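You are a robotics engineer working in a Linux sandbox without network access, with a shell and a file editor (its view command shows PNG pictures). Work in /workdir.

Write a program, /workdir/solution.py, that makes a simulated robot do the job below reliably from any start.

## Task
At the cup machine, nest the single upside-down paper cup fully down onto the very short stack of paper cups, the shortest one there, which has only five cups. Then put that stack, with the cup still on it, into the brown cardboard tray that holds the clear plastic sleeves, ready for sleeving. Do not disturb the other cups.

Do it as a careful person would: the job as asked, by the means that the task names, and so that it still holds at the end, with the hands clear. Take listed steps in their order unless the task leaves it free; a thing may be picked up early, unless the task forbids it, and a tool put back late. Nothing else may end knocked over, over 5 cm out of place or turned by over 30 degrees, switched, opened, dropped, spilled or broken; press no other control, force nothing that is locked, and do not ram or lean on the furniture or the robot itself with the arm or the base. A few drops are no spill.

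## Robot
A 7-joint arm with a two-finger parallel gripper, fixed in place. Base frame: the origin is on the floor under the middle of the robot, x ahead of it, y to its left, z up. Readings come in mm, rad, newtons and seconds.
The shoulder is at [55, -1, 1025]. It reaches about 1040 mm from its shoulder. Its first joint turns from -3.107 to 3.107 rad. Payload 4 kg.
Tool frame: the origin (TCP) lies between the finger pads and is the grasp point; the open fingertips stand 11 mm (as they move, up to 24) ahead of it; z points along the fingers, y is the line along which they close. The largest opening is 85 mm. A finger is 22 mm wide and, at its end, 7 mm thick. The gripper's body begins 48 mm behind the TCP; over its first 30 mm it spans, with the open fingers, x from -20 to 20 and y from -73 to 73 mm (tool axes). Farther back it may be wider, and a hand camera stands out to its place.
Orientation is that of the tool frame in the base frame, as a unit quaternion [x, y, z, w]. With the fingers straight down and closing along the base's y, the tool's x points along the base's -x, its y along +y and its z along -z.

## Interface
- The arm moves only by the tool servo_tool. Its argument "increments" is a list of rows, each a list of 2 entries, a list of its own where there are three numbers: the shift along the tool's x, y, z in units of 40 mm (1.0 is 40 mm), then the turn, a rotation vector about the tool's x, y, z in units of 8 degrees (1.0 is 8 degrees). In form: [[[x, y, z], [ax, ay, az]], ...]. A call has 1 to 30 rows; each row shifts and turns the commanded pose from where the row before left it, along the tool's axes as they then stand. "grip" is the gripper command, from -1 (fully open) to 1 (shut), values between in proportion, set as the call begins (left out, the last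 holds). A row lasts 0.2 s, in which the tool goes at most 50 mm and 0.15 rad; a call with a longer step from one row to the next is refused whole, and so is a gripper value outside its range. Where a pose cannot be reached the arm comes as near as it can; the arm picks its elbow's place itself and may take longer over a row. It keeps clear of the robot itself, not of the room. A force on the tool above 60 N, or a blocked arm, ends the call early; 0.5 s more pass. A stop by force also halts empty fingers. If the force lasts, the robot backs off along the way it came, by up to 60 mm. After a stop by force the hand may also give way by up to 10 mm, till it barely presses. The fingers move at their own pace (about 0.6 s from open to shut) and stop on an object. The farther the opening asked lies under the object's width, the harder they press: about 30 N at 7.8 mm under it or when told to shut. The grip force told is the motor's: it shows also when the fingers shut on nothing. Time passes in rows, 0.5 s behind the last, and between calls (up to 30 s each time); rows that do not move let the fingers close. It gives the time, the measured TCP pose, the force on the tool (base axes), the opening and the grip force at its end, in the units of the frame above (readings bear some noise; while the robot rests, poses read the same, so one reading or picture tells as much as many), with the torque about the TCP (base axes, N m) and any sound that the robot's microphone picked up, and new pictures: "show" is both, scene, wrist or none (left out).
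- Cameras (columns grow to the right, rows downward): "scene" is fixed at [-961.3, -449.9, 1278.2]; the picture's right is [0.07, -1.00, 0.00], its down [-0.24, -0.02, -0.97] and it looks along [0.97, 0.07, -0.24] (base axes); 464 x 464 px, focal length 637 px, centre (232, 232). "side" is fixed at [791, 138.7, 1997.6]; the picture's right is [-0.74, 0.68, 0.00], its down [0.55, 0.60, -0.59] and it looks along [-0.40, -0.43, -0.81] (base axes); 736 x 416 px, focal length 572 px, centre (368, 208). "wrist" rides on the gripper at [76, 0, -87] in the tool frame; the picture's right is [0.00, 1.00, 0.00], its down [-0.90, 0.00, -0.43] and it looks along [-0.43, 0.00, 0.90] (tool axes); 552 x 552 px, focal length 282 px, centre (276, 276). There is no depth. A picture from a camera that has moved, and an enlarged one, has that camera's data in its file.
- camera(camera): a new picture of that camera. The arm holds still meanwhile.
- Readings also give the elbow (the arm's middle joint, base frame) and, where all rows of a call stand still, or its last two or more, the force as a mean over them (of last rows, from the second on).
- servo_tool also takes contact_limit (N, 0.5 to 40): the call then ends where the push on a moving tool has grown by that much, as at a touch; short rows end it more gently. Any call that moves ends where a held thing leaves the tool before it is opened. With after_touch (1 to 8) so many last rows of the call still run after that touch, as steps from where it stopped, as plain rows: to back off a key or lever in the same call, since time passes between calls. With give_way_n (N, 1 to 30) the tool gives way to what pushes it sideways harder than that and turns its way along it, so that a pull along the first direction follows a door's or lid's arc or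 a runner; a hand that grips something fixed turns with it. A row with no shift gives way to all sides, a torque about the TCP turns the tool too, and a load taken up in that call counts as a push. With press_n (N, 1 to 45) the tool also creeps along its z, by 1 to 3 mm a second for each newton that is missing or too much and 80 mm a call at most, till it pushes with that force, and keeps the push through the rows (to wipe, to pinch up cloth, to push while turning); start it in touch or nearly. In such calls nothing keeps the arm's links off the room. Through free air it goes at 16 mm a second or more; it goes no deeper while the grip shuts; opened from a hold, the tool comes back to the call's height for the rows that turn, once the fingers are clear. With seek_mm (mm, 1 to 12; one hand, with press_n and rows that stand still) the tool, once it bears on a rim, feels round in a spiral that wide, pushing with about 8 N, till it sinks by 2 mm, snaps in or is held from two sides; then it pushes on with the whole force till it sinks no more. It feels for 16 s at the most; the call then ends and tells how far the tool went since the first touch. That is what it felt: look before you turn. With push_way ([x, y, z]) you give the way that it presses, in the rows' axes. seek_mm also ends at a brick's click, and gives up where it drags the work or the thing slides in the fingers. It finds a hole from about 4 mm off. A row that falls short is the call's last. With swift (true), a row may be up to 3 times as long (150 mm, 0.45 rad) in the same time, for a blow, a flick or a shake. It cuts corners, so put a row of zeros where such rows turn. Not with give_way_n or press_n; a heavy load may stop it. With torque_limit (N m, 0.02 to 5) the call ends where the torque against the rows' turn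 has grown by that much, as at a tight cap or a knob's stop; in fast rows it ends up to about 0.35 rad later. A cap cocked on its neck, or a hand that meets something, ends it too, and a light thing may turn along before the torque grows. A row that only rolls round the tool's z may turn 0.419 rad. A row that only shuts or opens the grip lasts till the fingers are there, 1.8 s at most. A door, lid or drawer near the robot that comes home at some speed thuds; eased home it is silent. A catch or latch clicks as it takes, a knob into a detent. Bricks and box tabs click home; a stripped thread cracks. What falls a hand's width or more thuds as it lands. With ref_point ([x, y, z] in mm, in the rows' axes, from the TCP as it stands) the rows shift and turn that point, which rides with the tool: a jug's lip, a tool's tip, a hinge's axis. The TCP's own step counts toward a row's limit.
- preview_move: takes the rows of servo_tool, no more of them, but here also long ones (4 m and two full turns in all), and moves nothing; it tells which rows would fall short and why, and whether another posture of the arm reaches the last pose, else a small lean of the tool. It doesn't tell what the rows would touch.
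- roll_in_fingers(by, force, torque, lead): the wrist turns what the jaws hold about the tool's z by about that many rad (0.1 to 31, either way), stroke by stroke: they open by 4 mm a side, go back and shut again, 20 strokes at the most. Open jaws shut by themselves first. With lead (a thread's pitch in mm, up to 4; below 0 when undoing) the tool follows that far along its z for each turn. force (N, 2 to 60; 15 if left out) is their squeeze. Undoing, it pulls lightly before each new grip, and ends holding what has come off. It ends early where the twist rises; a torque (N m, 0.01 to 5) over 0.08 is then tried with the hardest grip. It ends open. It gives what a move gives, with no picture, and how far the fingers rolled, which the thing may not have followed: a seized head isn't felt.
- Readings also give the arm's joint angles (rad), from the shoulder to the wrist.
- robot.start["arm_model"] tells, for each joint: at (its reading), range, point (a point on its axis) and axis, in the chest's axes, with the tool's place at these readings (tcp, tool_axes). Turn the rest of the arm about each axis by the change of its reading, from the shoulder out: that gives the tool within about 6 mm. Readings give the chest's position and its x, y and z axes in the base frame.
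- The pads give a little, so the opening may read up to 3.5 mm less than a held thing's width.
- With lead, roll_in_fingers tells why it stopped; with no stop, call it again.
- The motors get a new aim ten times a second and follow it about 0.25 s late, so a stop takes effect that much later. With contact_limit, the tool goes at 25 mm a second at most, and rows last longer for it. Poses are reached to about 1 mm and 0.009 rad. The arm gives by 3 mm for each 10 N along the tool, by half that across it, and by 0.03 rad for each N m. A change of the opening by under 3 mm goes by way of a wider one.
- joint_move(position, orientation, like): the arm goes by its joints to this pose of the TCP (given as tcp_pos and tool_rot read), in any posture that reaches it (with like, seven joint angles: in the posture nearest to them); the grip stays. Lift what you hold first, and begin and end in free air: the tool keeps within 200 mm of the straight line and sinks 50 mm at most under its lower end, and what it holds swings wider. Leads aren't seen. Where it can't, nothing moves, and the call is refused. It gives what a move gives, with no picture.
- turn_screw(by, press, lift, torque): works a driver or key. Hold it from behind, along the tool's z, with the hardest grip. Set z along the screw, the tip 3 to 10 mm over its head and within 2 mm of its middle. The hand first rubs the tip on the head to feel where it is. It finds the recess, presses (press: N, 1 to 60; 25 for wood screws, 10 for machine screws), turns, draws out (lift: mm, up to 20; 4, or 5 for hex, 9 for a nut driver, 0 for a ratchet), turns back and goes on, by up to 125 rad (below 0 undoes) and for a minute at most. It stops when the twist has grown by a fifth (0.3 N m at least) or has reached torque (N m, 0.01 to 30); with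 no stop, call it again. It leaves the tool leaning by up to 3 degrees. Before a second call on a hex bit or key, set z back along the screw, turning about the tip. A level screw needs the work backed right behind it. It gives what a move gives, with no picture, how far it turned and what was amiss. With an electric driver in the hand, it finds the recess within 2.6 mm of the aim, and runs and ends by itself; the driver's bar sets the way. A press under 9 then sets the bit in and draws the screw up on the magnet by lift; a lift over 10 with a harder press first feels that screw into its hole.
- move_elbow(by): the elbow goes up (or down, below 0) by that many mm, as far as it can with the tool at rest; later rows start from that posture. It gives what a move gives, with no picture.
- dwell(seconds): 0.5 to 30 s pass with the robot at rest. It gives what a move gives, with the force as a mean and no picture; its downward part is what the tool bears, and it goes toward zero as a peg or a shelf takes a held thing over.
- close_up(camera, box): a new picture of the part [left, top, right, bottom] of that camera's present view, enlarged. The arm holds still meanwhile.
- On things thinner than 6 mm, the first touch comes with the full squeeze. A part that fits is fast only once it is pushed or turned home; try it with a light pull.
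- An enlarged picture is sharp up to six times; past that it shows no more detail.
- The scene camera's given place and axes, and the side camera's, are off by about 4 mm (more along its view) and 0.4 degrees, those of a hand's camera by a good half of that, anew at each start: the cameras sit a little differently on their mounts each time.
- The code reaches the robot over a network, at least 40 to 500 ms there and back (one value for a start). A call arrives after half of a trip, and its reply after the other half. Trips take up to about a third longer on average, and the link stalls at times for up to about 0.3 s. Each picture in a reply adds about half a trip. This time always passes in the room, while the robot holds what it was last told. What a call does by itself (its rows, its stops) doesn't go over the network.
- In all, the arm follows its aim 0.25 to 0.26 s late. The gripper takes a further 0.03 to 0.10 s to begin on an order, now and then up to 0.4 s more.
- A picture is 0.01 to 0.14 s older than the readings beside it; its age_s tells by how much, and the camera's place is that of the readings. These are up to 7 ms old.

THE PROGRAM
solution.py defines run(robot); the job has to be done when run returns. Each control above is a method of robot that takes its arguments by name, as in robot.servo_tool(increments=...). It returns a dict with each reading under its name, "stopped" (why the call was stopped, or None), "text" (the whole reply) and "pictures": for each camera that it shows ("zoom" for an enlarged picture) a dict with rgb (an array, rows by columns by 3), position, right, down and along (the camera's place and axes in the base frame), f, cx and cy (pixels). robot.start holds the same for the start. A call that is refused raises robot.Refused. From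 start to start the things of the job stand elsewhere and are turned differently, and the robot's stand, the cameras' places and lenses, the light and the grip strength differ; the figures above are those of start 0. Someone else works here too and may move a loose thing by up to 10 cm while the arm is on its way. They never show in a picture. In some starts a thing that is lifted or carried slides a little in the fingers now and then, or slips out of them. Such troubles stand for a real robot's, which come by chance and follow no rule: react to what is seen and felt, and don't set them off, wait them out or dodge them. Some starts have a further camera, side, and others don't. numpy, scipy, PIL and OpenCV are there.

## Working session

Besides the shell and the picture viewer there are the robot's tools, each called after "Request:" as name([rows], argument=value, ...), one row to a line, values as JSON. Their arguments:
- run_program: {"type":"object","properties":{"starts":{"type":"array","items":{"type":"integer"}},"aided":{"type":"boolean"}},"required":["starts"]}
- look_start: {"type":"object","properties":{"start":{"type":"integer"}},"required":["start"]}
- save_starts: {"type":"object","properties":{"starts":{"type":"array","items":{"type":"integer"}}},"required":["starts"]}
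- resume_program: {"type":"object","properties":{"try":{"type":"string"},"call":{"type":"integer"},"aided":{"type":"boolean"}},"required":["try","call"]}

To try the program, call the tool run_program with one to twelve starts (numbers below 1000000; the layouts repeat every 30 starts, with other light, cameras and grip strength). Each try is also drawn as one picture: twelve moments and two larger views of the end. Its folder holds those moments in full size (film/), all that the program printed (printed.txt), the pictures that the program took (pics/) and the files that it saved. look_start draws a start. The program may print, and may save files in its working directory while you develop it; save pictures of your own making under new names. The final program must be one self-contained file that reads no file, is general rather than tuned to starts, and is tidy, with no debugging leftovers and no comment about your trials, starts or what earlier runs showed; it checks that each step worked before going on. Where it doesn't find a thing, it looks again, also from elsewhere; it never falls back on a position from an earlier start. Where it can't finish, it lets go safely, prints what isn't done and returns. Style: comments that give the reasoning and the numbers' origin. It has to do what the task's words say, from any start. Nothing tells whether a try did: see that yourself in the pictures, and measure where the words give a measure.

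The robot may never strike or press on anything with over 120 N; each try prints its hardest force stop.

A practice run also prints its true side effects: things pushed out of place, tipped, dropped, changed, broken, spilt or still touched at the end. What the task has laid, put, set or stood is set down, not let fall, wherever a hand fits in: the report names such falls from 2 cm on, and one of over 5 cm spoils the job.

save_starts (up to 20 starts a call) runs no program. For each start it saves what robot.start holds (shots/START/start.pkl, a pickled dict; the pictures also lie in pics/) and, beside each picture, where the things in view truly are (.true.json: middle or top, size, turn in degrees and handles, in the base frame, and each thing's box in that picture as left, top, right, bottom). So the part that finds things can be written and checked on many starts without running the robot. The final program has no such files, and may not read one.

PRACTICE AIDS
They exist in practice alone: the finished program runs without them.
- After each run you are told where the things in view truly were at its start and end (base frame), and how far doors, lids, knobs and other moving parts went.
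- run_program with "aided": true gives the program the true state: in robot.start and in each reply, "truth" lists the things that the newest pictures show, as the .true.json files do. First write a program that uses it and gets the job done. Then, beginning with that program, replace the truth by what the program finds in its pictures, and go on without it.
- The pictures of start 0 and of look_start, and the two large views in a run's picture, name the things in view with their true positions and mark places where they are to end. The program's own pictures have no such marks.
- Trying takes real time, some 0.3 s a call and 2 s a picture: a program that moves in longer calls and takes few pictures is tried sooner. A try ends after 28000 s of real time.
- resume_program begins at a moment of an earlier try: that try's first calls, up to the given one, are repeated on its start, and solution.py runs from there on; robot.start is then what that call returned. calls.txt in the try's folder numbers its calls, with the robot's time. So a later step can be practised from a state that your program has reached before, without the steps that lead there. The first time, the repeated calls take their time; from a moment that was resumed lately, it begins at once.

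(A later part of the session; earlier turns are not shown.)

View /workdir/pics/s0_side.png

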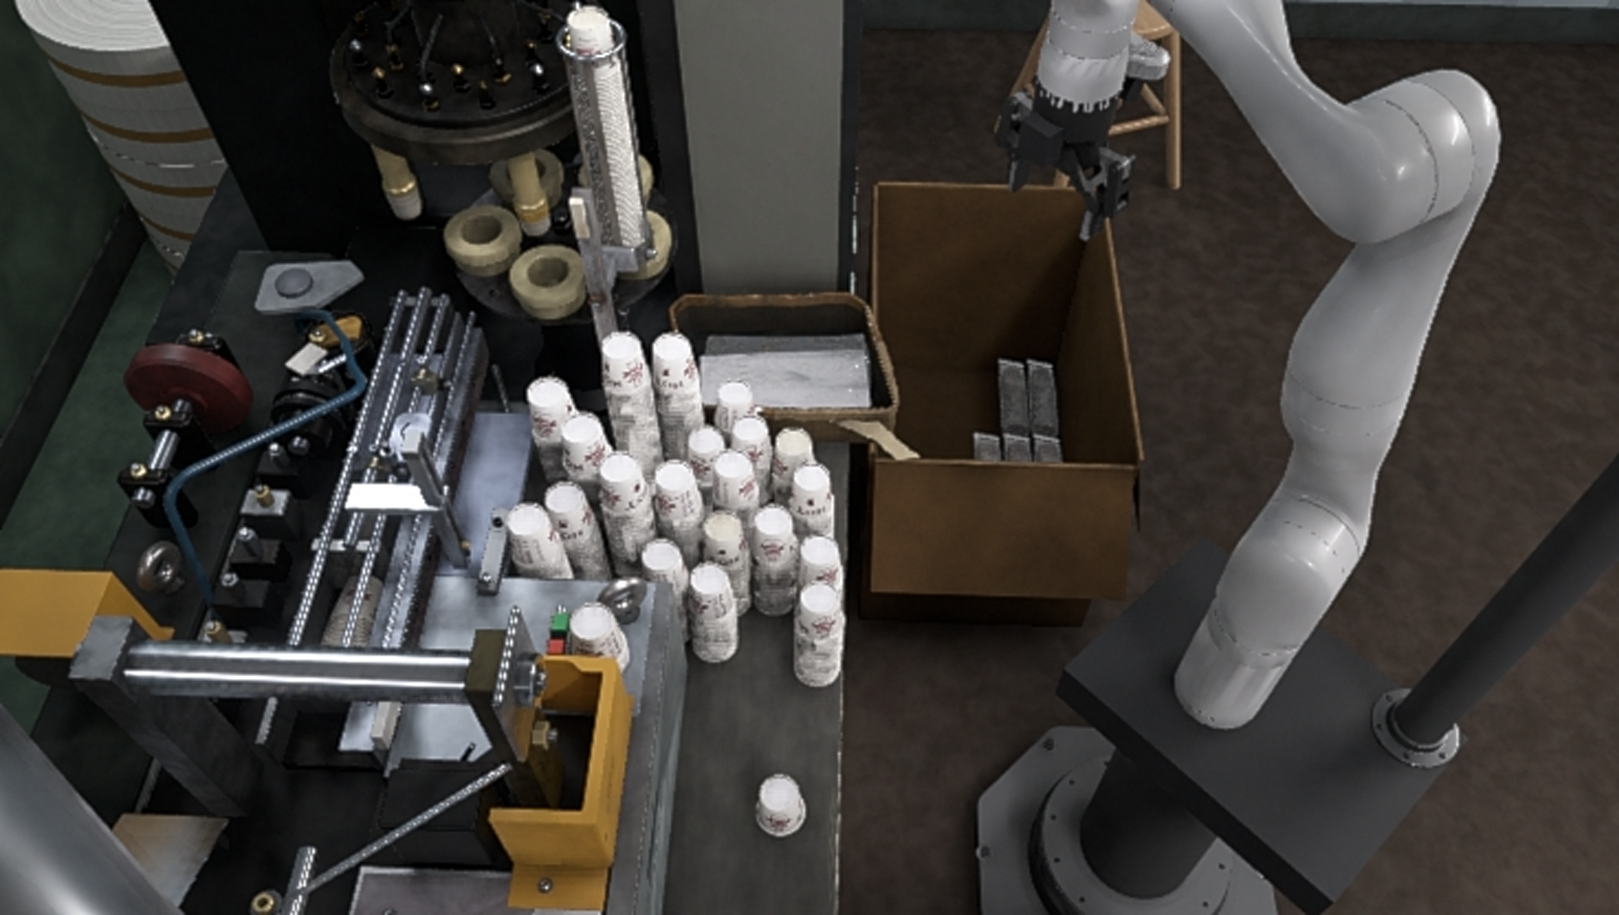

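View /workdir/pics/s0_scene.png

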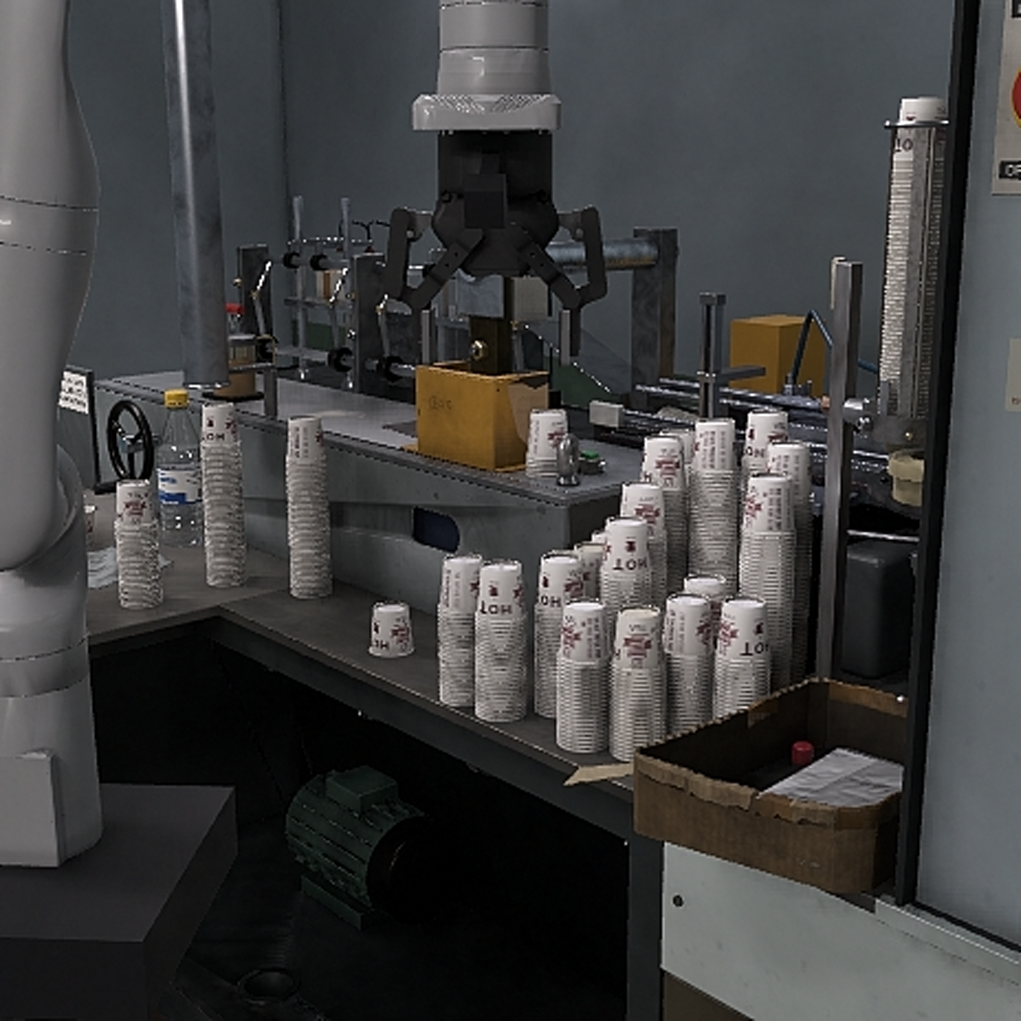

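View /workdir/pics/s0_wrist.png

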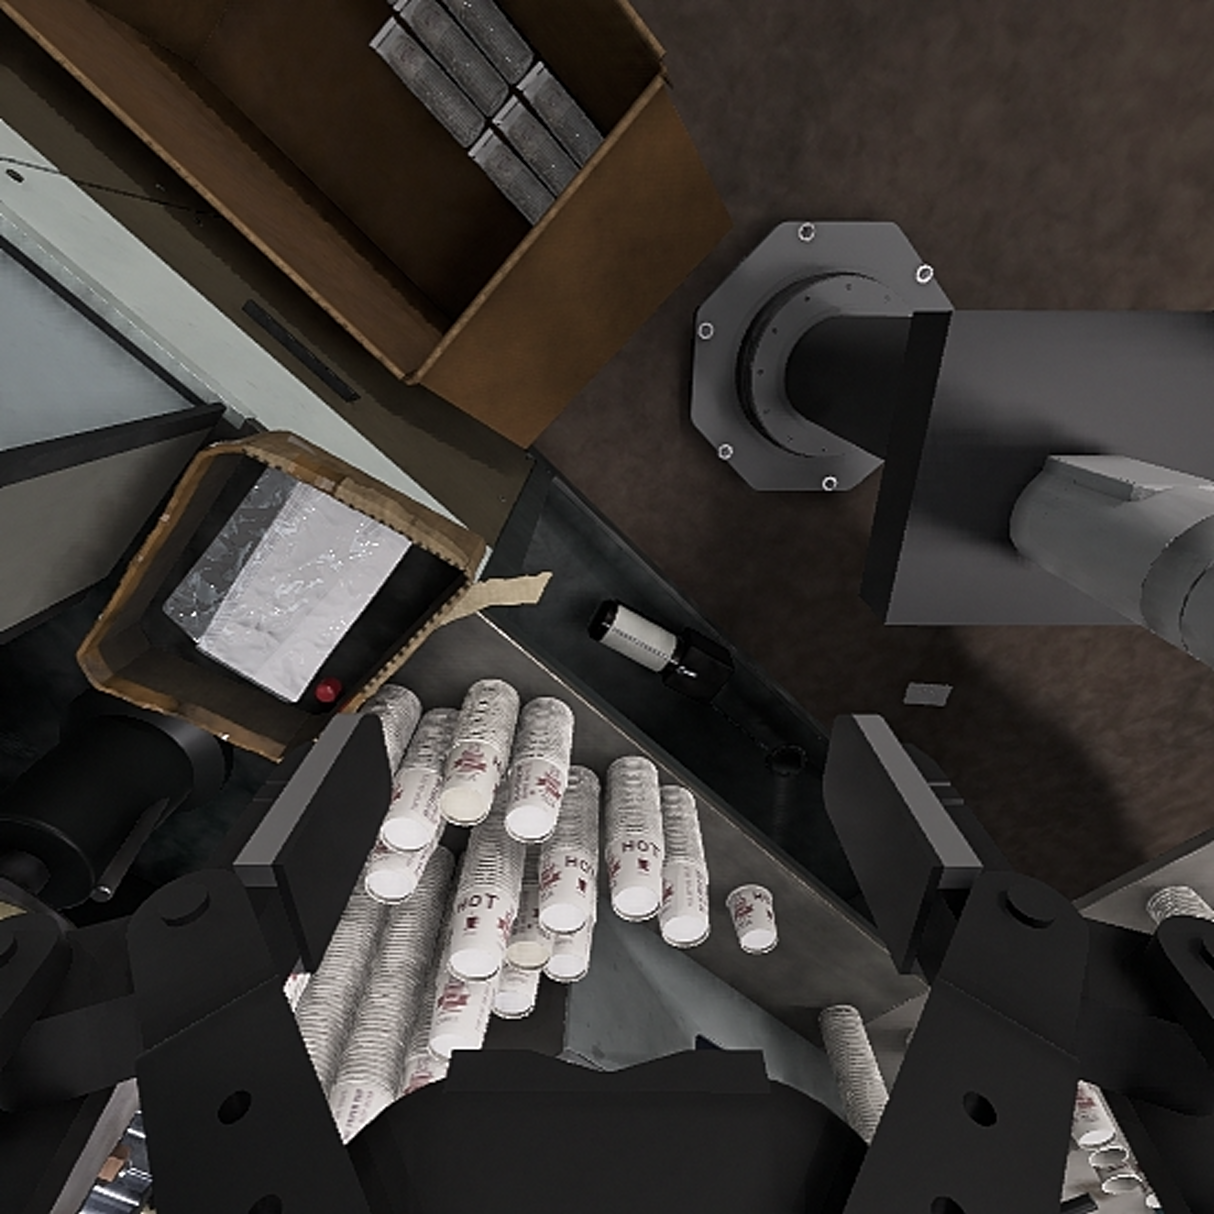

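```bash
cd /workdir; cat > dump2.py <<'E'
import json,pickle,glob,numpy as np
def things(s):
    seen={}
    for f in glob.glob(f'shots/{s}/pics/*.true.json'):
        for t in json.load(open(f))['things']:
            seen[(t['name'],tuple(t['centre']))]=t
    return list(seen.values())
def frame(s):
    T=things(s)
    tr=[t for t in T if t['name']=='cardboard tray'][0]
    a=np.radians(tr['yaw']+90)
    R=np.array([[np.cos(a),-np.sin(a),0],[np.sin(a),np.cos(a),0],[0,0,1]])
    o=np.array(tr['centre'])*[1,1,0]
    return R,o,tr['yaw']+90
if __name__=='__main__':
  allt={}
  for s in range(30):
    d=pickle.load(open(f'shots/{s}/start.pkl','rb'))
    T=things(s)
    R,o,yaw=frame(s)
    M=lambda p:np.round(R.T@(np.array(p)-o))
    st=[t for t in T if t['name']=='paper cup stack' and t['size'][2]<90]
    cu=[t for t in T if t['name']=='top cup' and t['centre'][2]<800]
    print(s,'yaw',yaw,'base',M([0,0,0])[:2],'tcp',M(d['tcp_pos']),'stack',[(M(t['centre']),t['yaw']-yaw) for t in st],'cup',[(M(t['centre']),t['yaw']-yaw) for t in cu],'scene',M(d['pictures']['scene']['position']),'side',M(d['pictures']['side']['position']) if 'side' in d['pictures'] else None, d['pictures']['wrist']['f'],d['pictures']['wrist']['rgb'].shape)
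    for t in T:
        if t in st: continue
        p=M(t['centre'])
        for k in allt:
            if k[0]==t['name'] and np.linalg.norm(np.array(k[1])-p)<4: allt[k].append(s);break
        else: allt[(t['name'],tuple(map(float,p)),tuple(t.get('size',[])))]=[s]
  for k in sorted(allt): print(k,len(allt[k]))
E
python3 dump2.py
```

```text
0 yaw -45.0 base [-523.  342.] tcp [-265.   69. 1150.] stack [(array([154., 470., 970.]), 82.0)] cup [] scene [-885. -656. 1278.] side [ -62. 1000. 1998.] 282.1 (552, 552, 3)
1 yaw -45.0 base [-524.  392.] tcp [-310.   83. 1117.] stack [(array([120., 479., 970.]), 72.0)] cup [] scene [-562. 1003. 1168.] side [  43.  789. 1746.] 282.1 (552, 552, 3)
2 yaw 0.0 base [-524.  392.] tcp [-148.  394. 1161.] stack [(array([151., 463., 970.]), -160.0)] cup [] scene [-537.  963. 1216.] side [ 362.  623. 1732.] 282.1 (552, 552, 3)
3 yaw 0.0 base [-524.  342.] tcp [-139.  594. 1172.] stack [(array([136., 480., 970.]), -66.0)] cup [(array([-14., 542., 775.]), -90.0)] scene [-146. 1061. 1386.] side [-574. -447. 1935.] 282.1 (552, 552, 3)
4 yaw -45.0 base [-524.  392.] tcp [-307.   85. 1117.] stack [(array([124., 470., 970.]), 84.0)] cup [] scene [-968. -645. 1217.] side [-234.  882. 1657.] 282.1 (552, 552, 3)
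5 yaw 0.0 base [-524.  392.] tcp [-239.  147. 1145.] stack [(array([144., 462., 970.]), 72.0)] cup [] scene [-519.  991. 1170.] side [-112.  866. 1667.] 282.1 (552, 552, 3)
6 yaw -45.0 base [-574.  342.] tcp [-125.  438. 1155.] stack [(array([122., 479., 970.]), 72.0)] cup [] scene [-415. 1036. 1161.] side [-215. 1268. 1689.] 282.1 (552, 552, 3)
7 yaw -45.0 base [-523.  342.] tcp [-163.  628. 1117.] stack [(array([133., 467., 970.]), 36.0)] cup [(array([-13., 542., 775.]), -90.0)] scene [-639. -395. 1297.] side [-1027.  -525.  2127.] 282.1 (552, 552, 3)
8 yaw -45.0 base [-524.  392.] tcp [-148.  412. 1205.] stack [(array([130., 479., 970.]), -96.0)] cup [] scene [-492.  945. 1377.] side [ 143.  906. 1602.] 282.1 (552, 552, 3)
9 yaw -45.0 base [-474.  392.] tcp [-178.  159. 1146.] stack [(array([152., 462., 970.]), -91.0)] cup [] scene [-681. -349. 1279.] side [ 296. -206. 1735.] 282.1 (552, 552, 3)
10 yaw 0.0 base [-524.  392.] tcp [-149.  424. 1185.] stack [(array([136., 473., 970.]), -162.0)] cup [] scene [-296. 1071. 1267.] side [ 215.  693. 1758.] 282.1 (552, 552, 3)
11 yaw 0.0 base [-474.  392.] tcp [-110.  632. 1162.] stack [(array([149., 472., 970.]), 127.0)] cup [(array([-14., 542., 775.]), -90.0)] scene [-795. -632. 1518.] side [  -6.  922. 1652.] 282.1 (552, 552, 3)
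12 yaw -45.0 base [-524.  392.] tcp [-148.  402. 1152.] stack [(array([150., 467., 970.]), 141.0)] cup [] scene [-266. 1059. 1313.] side [ 385.  672. 1689.] 282.1 (552, 552, 3)
13 yaw -45.0 base [-524.  392.] tcp [-150.  355. 1197.] stack [(array([143., 467., 970.]), 64.0)] cup [] scene [-591. -405. 1343.] side [ 327.  700. 1705.] 282.1 (552, 552, 3)
14 yaw -45.0 base [-524.  442.] tcp [-148.  421. 1216.] stack [(array([121., 456., 970.]), -85.0)] cup [] scene [-435. -558. 1224.] side [-187. 1294. 1719.] 282.1 (552, 552, 3)
15 yaw -45.0 base [-523.  342.] tcp [ -69.  415. 1157.] stack [(array([122., 479., 970.]), 72.0)] cup [] scene [-688. -361. 1273.] side [ 449.  372. 1755.] 282.1 (552, 552, 3)
16 yaw 0.0 base [-524.  442.] tcp [-120.  611. 1117.] stack [(array([145., 460., 970.]), 72.0)] cup [(array([-14., 542., 775.]), -90.0)] scene [-510. -488. 1286.] side [  41. 1033. 2003.] 282.1 (552, 552, 3)
17 yaw 0.0 base [-524.  392.] tcp [-174.  529. 1201.] stack [(array([133., 459., 970.]), -162.0)] cup [] scene [-502. 1004. 1193.] side [ 501.  519. 1687.] 282.1 (552, 552, 3)
18 yaw 0.0 base [-524.  442.] tcp [-175.  143. 1157.] stack [(array([145., 462., 970.]), 72.0)] cup [] scene [-441. 1386. 1379.] side [-477.  988. 1942.] 282.1 (552, 552, 3)
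19 yaw 45.0 base [-574.  392.] tcp [-120.  322. 1161.] stack [(array([153., 468., 970.]), -154.0)] cup [] scene [-387. 1019. 1290.] side [ 279. -176. 1758.] 282.1 (552, 552, 3)
20 yaw -45.0 base [-474.  443.] tcp [-215.  170. 1117.] stack [(array([154., 481., 970.]), 162.0)] cup [] scene [-431. 1004. 1335.] side [-637. -629. 1696.] 282.1 (552, 552, 3)
21 yaw -45.0 base [-524.  442.] tcp [-306.  135. 1167.] stack [(array([120., 478., 970.]), -53.0)] cup [] scene [-201. 1122. 1295.] side [-324. -455. 1575.] 282.1 (552, 552, 3)
22 yaw -45.0 base [-574.  392.] tcp [-126.  495. 1117.] stack [(array([127., 474., 970.]), -63.0)] cup [(array([-14., 542., 775.]), -90.0)] scene [-246. 1053. 1354.] side [-471. -418. 1488.] 282.1 (552, 552, 3)
23 yaw -45.0 base [-574.  392.] tcp [-293.  142. 1150.] stack [(array([145., 463., 970.]), 72.0)] cup [] scene [-392. 1000. 1384.] side [ 314.  669. 1729.] 282.1 (552, 552, 3)
24 yaw -45.0 base [-474.  342.] tcp [-108.  253. 1144.] stack [(array([123., 472., 970.]), 109.0)] cup [] scene [-611. -407. 1338.] side [-128.  905. 1611.] 282.1 (552, 552, 3)
25 yaw -45.0 base [-524.  392.] tcp [-107.  577. 1117.] stack [(array([121., 480., 970.]), 72.0)] cup [(array([-14., 543., 775.]), -90.0)] scene [-498. 1013. 1167.] side [-673. -266. 1451.] 282.1 (552, 552, 3)
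26 yaw -45.0 base [-523.  342.] tcp [-153.  277. 1117.] stack [(array([134., 467., 970.]), 5.0)] cup [] scene [-320. 1060. 1228.] side [-466. 1428. 2073.] 282.1 (552, 552, 3)
27 yaw -45.0 base [-474.  392.] tcp [-120.  263. 1117.] stack [(array([121., 479., 970.]), 72.0)] cup [] scene [-477. 1027. 1166.] side [-146. 1007. 2013.] 282.1 (552, 552, 3)
28 yaw -45.0 base [-474.  392.] tcp [-129.  543. 1168.] stack [(array([121., 479., 970.]), 72.0)] cup [(array([-14., 542., 775.]), -90.0)] scene [-325. 1407. 1397.] side [-284. -386. 1641.] 282.1 (552, 552, 3)
29 yaw -45.0 base [-474.  392.] tcp [ -22.  479. 1117.] stack [(array([121., 479., 970.]), 72.0)] cup [] scene [-831. -710. 1304.] side [-477. -320. 1600.] 282.1 (552, 552, 3)
('cardboard tray', (0.0, 0.0, 784.0), (241.0, 316.0, 67.0)) 30
('counted cup stack', (-243.0, 877.0, 823.0), (50.0, 50.0, 147.0)) 2
('counted cup stack', (-138.0, 887.0, 823.0), (50.0, 50.0, 147.0)) 3
('cup shell stack', (174.0, 34.0, 1180.0), (45.0, 44.0, 281.0)) 3
('deck start button', (193.0, 445.0, 955.0), ()) 11
('deck stop button', (194.0, 471.0, 955.0), ()) 3
('main switch', (-69.0, -208.0, 1310.0), ()) 4
('paper cup stack', (-47.0, 376.0, 821.0), (53.0, 53.0, 142.0)) 19
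('paper cup stack', (-45.0, 322.0, 823.0), (52.0, 53.0, 147.0)) 21
('paper cup stack', (-33.0, 218.0, 815.0), (51.0, 51.0, 130.0)) 11
('paper cup stack', (-14.0, 895.0, 903.0), (51.0, 51.0, 147.0)) 5
('paper cup stack', (-11.0, 171.0, 815.0), (52.0, 51.0, 130.0)) 8
('paper cup stack', (5.0, 290.0, 825.0), (53.0, 52.0, 151.0)) 13
('paper cup stack', (39.0, 782.0, 809.0), (51.0, 51.0, 117.0)) 5
('paper cup stack', (39.0, 782.0, 895.0), (51.0, 51.0, 147.0)) 7
('paper cup stack', (48.0, 245.0, 865.0), (52.0, 50.0, 147.0)) 15
('paper cup stack', (67.0, 350.0, 817.0), (54.0, 51.0, 134.0)) 1
('paper cup stack', (103.0, 277.0, 886.0), (51.0, 52.0, 147.0)) 10
('paper cup stack', (118.0, 134.0, 916.0), (51.0, 51.0, 147.0)) 4
('paper cup stack', (152.0, 296.0, 924.0), (51.0, 51.0, 147.0)) 6
('top cup', (-343.0, 872.0, 876.0), (49.0, 49.0, 50.0)) 1
('top cup', (-244.0, 877.0, 876.0), (49.0, 49.0, 50.0)) 4
('top cup', (-139.0, 887.0, 876.0), (49.0, 49.0, 50.0)) 5
('top cup', (-48.0, 374.0, 872.0), (49.0, 49.0, 50.0)) 26
('top cup', (-45.0, 321.0, 876.0), (49.0, 49.0, 50.0)) 30
('top cup', (-33.0, 218.0, 859.0), (49.0, 49.0, 50.0)) 20
('top cup', (-14.0, 542.0, 775.0), (49.0, 49.0, 50.0)) 7
('top cup', (-14.0, 895.0, 956.0), (49.0, 49.0, 50.0)) 6
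('top cup', (-11.0, 172.0, 859.0), (49.0, 49.0, 50.0)) 14
('top cup', (4.0, 290.0, 880.0), (49.0, 49.0, 50.0)) 27
('top cup', (39.0, 782.0, 947.0), (49.0, 49.0, 50.0)) 8
('top cup', (48.0, 246.0, 918.0), (49.0, 49.0, 50.0)) 24
('top cup', (55.0, 298.0, 880.0), (49.0, 49.0, 50.0)) 18
('top cup', (103.0, 278.0, 939.0), (49.0, 49.0, 50.0)) 20
('top cup', (118.0, 134.0, 968.0), (49.0, 49.0, 50.0)) 8
('top cup', (152.0, 296.0, 977.0), (49.0, 49.0, 50.0)) 15
('top cup', (167.0, 151.0, 989.0), (49.0, 49.0, 50.0)) 2
('top cup', (192.0, 263.0, 993.0), (49.0, 49.0, 50.0)) 2
('top cup', (235.0, 352.0, 964.0), (49.0, 49.0, 50.0)) 1
```

```bash
cd /workdir; python3 -c "
import cv2,numpy as np
for c,sz,n in [('side',(600,340),3),('scene',(450,450),4),('wrist',(450,450),4)]:
  for part in range(2):
    ims=[]
    for s in range(part*12,part*12+12):
        im=cv2.imread(f'shots/{s}/pics/000_{c}.png'); h,w=im.shape[:2]; k=min(sz[0]/w,sz[1]/h); r=cv2.resize(im,None,fx=k,fy=k,interpolation=cv2.INTER_AREA); im=np.zeros((sz[1],sz[0],3),np.uint8); im[:r.shape[0],:r.shape[1]]=r[:sz[1],:sz[0]]; cv2.putText(im,f'{s} {w}x{h}',(5,20),0,0.7,(0,255,255),2); ims.append(im)
    cv2.imwrite(f'pics/sheet_{c}{part}.png',np.vstack([np.hstack(ims[i:i+n]) for i in range(0,12,n)]))
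"
```

```text
(no output)
```

View /workdir/pics/sheet_side0.png

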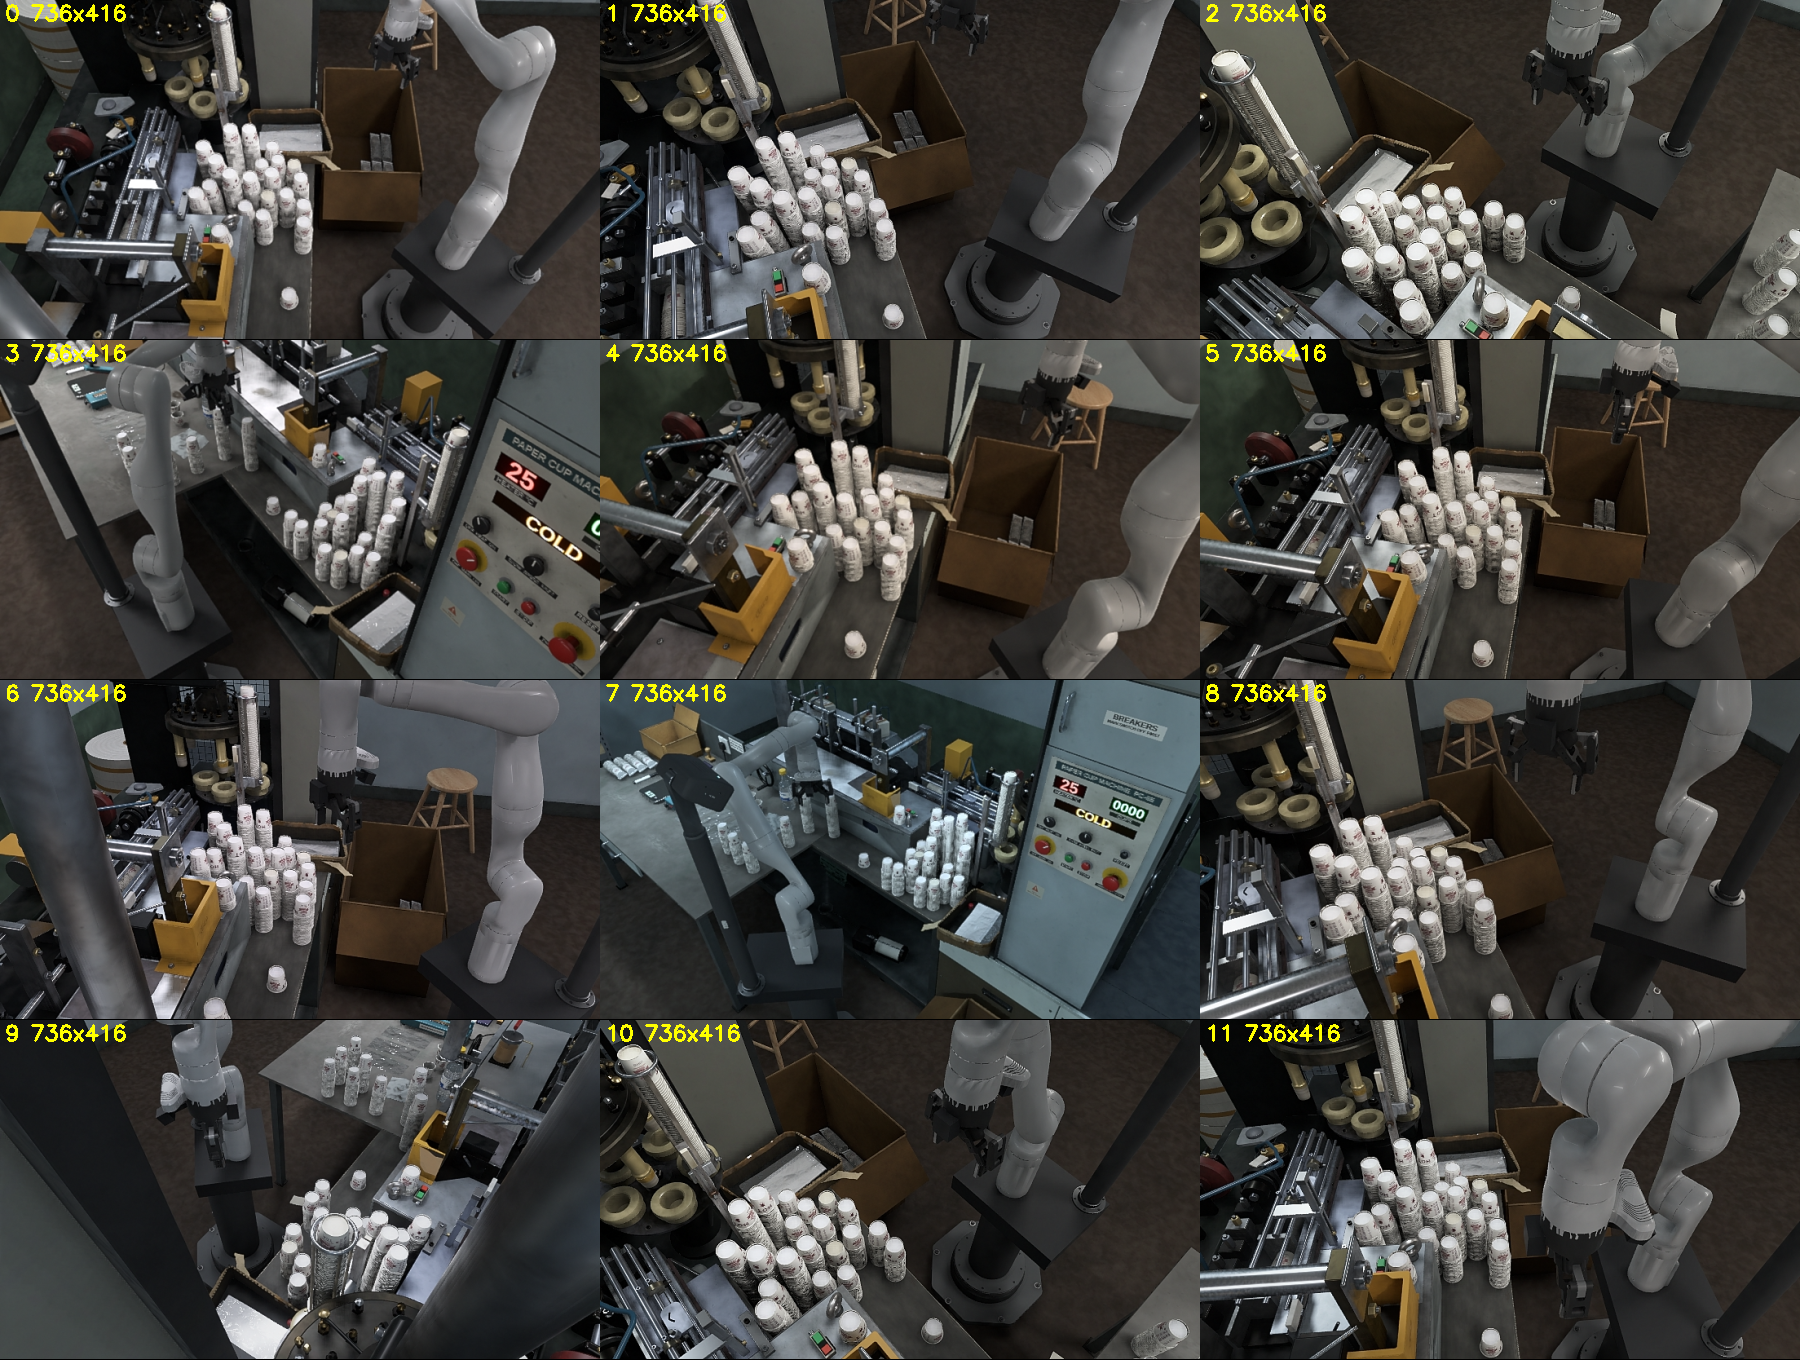

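View /workdir/pics/sheet_scene0.png

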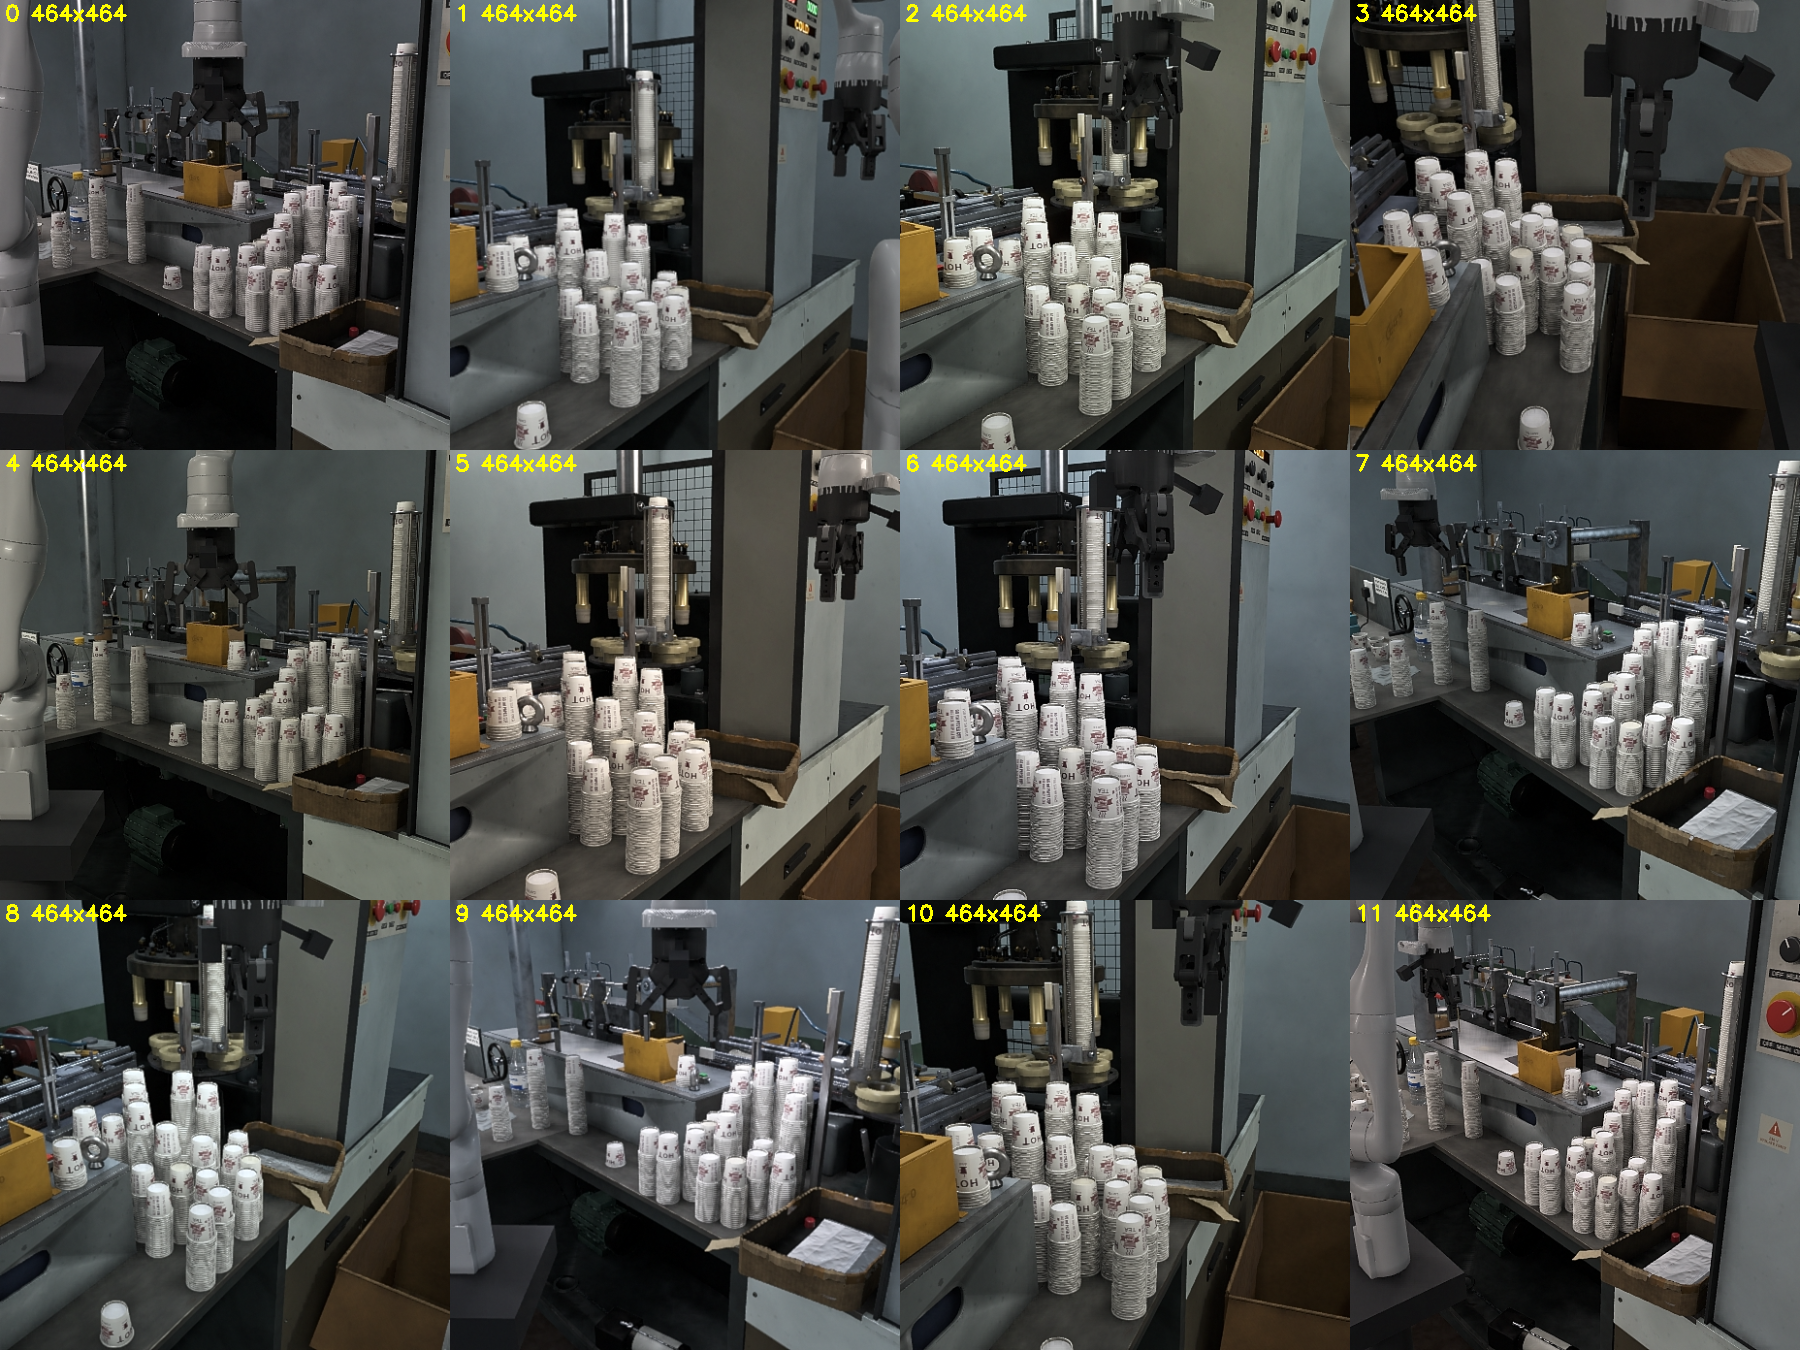

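View /workdir/pics/sheet_wrist0.png

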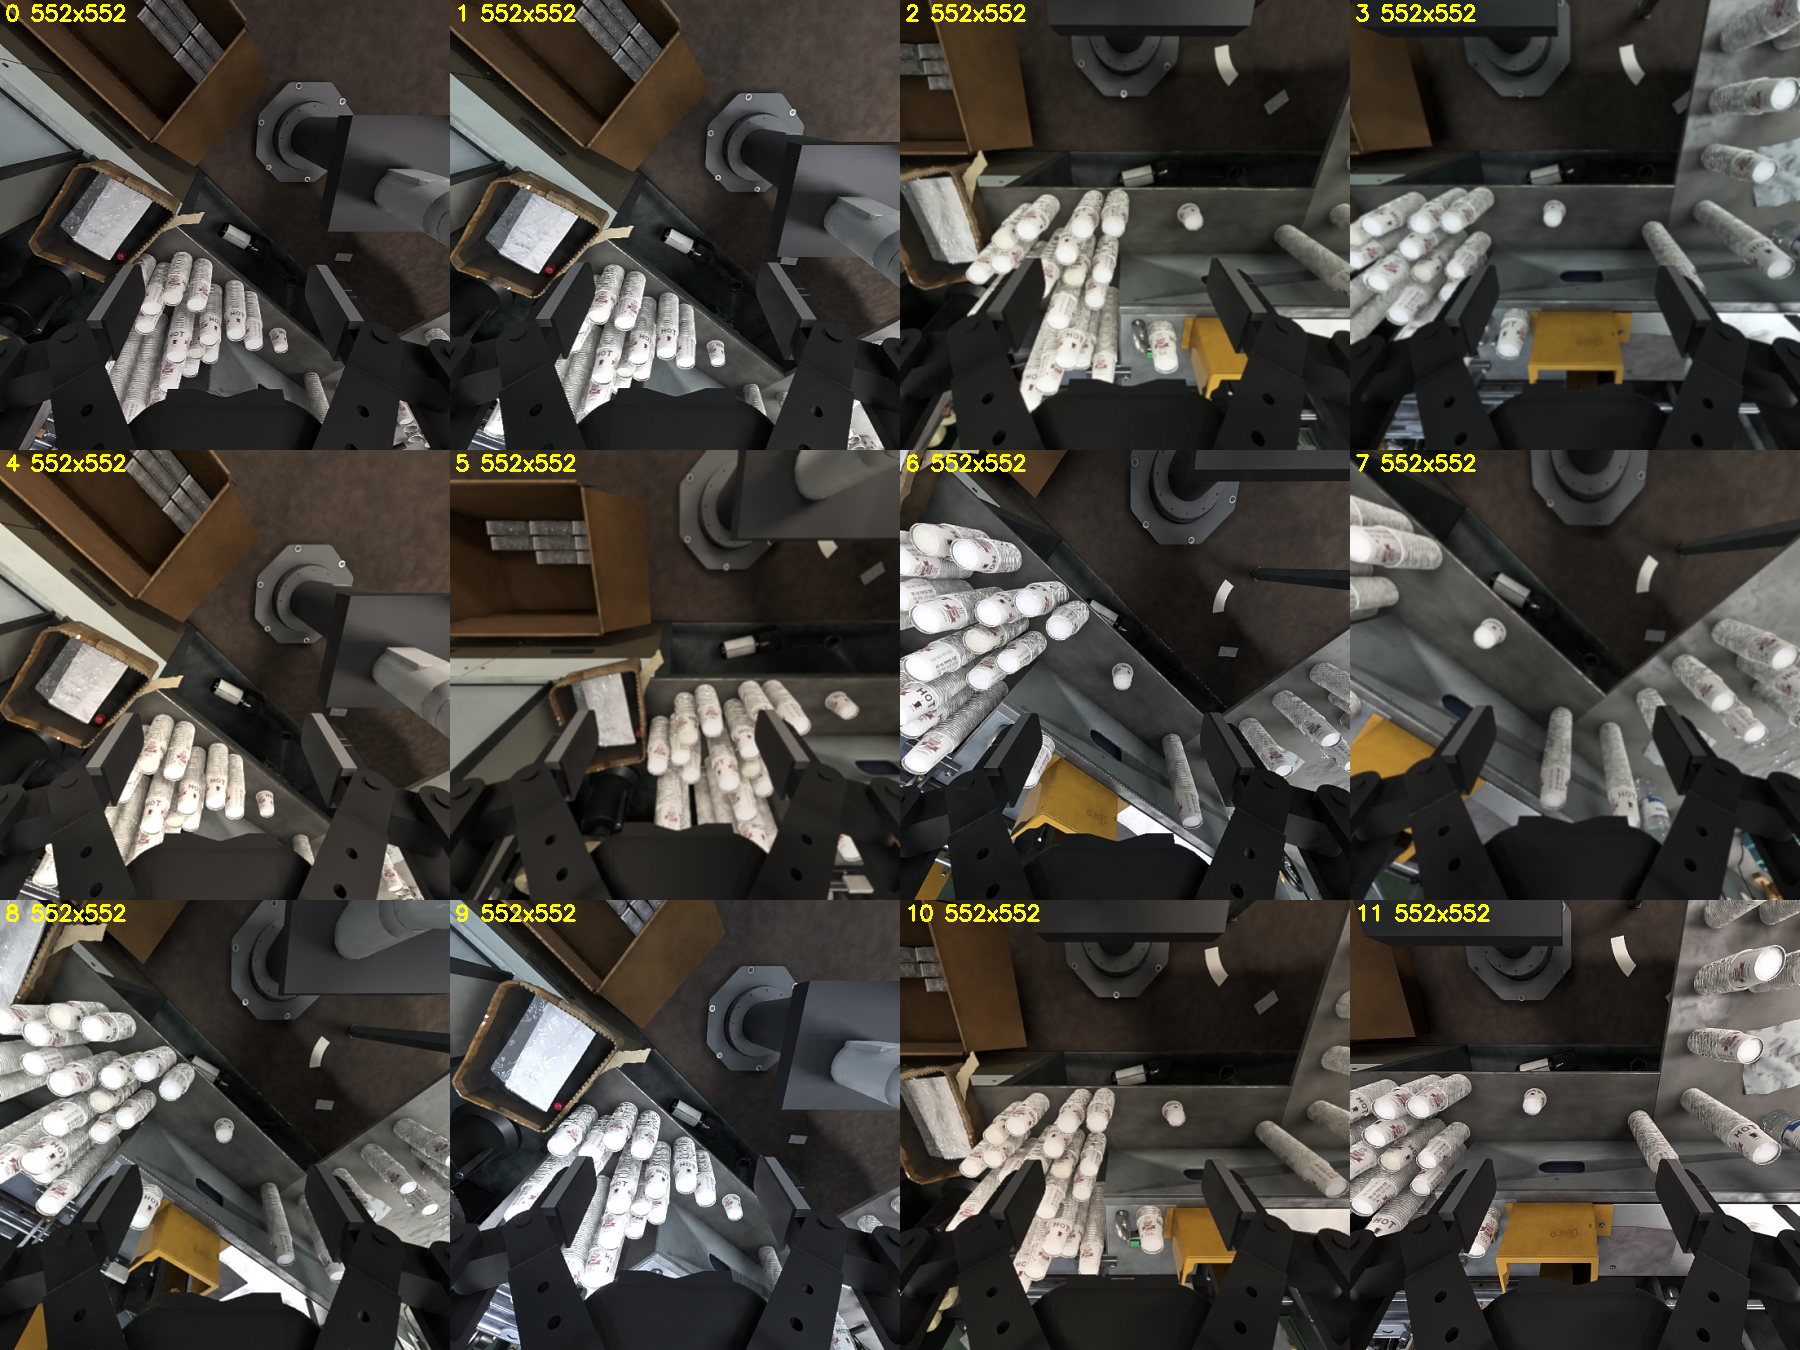

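```bash
cd /workdir
cat > lib0.py <<'E'
import numpy as np, pickle
from scipy.spatial.transform import Rotation as Rot
class Arm:
    def __init__(s, robot):
        s.r=robot; s.last=robot.start
    @property
    def p(s): return np.array(s.last['tcp_pos'],float)
    @property
    def R(s): return Rot.from_quat(s.last['tool_rot']).as_matrix()
    def rows(s,p,R,step=40,ang=0.13):
        p0,R0=s.p,s.R
        rv=Rot.from_matrix(R0.T@R).as_rotvec()
        n=int(max(1,np.ceil(np.linalg.norm(p-p0)/step),np.ceil(np.linalg.norm(rv)/ang)))
        out=[];Rc=R0
        for i in range(n):
            out.append([(Rc.T@(p-p0)/n/40).tolist(),(rv/n/np.radians(8)).tolist()])
            Rc=Rc@Rot.from_rotvec(rv/n).as_matrix()
        return out
    def go(s,p,R=None,step=40,**kw):
        R=s.R if R is None else R
        rows=s.rows(np.array(p,float),R,step)
        while rows:
            s.last=s.r.servo_tool(increments=rows[:30],**kw); rows=rows[30:]
            if s.last['stopped']: print('STOP',s.last['stopped']); break
        return s.last
    def grip(s,g,n=1,**kw):
        s.last=s.r.servo_tool(increments=[[[0,0,0],[0,0,0]]]*n,grip=g,**kw); return s.last
def down(az,tilt=0):
    # tool vertical; camera looks toward azimuth az (deg); tilt>0 leans the fingers toward az
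    R=np.array([[-1.,0,0],[0,1,0],[0,0,-1]])
    return Rot.from_euler('z',az,degrees=True).as_matrix()@Rot.from_euler('y',-tilt,degrees=True).as_matrix()@R
def mframe(truth):
    tr=[t for t in truth if t['name']=='cardboard tray'][0]
    a=tr['yaw']+90
    return Rot.from_euler('z',a,degrees=True).as_matrix(),np.array(tr['centre'])*[1,1,0]
E
cat lib0.py > solution.py; cat >> solution.py <<'E'
def run(robot):
    a=Arm(robot)
    tr=robot.start['truth']; print(type(tr)); print(tr if isinstance(tr,dict) else tr[:2])
    if isinstance(tr,dict): tr=tr['things']
    Rm,o=mframe(tr)
    W=lambda *p:Rm@np.array(p,float)+o
    views=[((-150,150,1200),0,0),((-60,60,1150),-45,-10),((-100,450,1200),0,0),((-40,480,1150),0,10),((-60,400,1100),30,35),((-60,600,1100),-20,35),((20,350,1200),70,10),((-150,470,1030),0,55),((-100,540,1000),0,-10)]
    for p,az,t in views:
        r=a.go(W(*p),Rm@down(az,t),show='wrist')
        print(p,az,t,np.round(Rm.T@(a.p-o),1),r['joint angles'],r['time'])
    print(r['text'])
    print({k:v for k,v in r.items() if k not in('pictures','text')})
E
```

```text
(no output)
```

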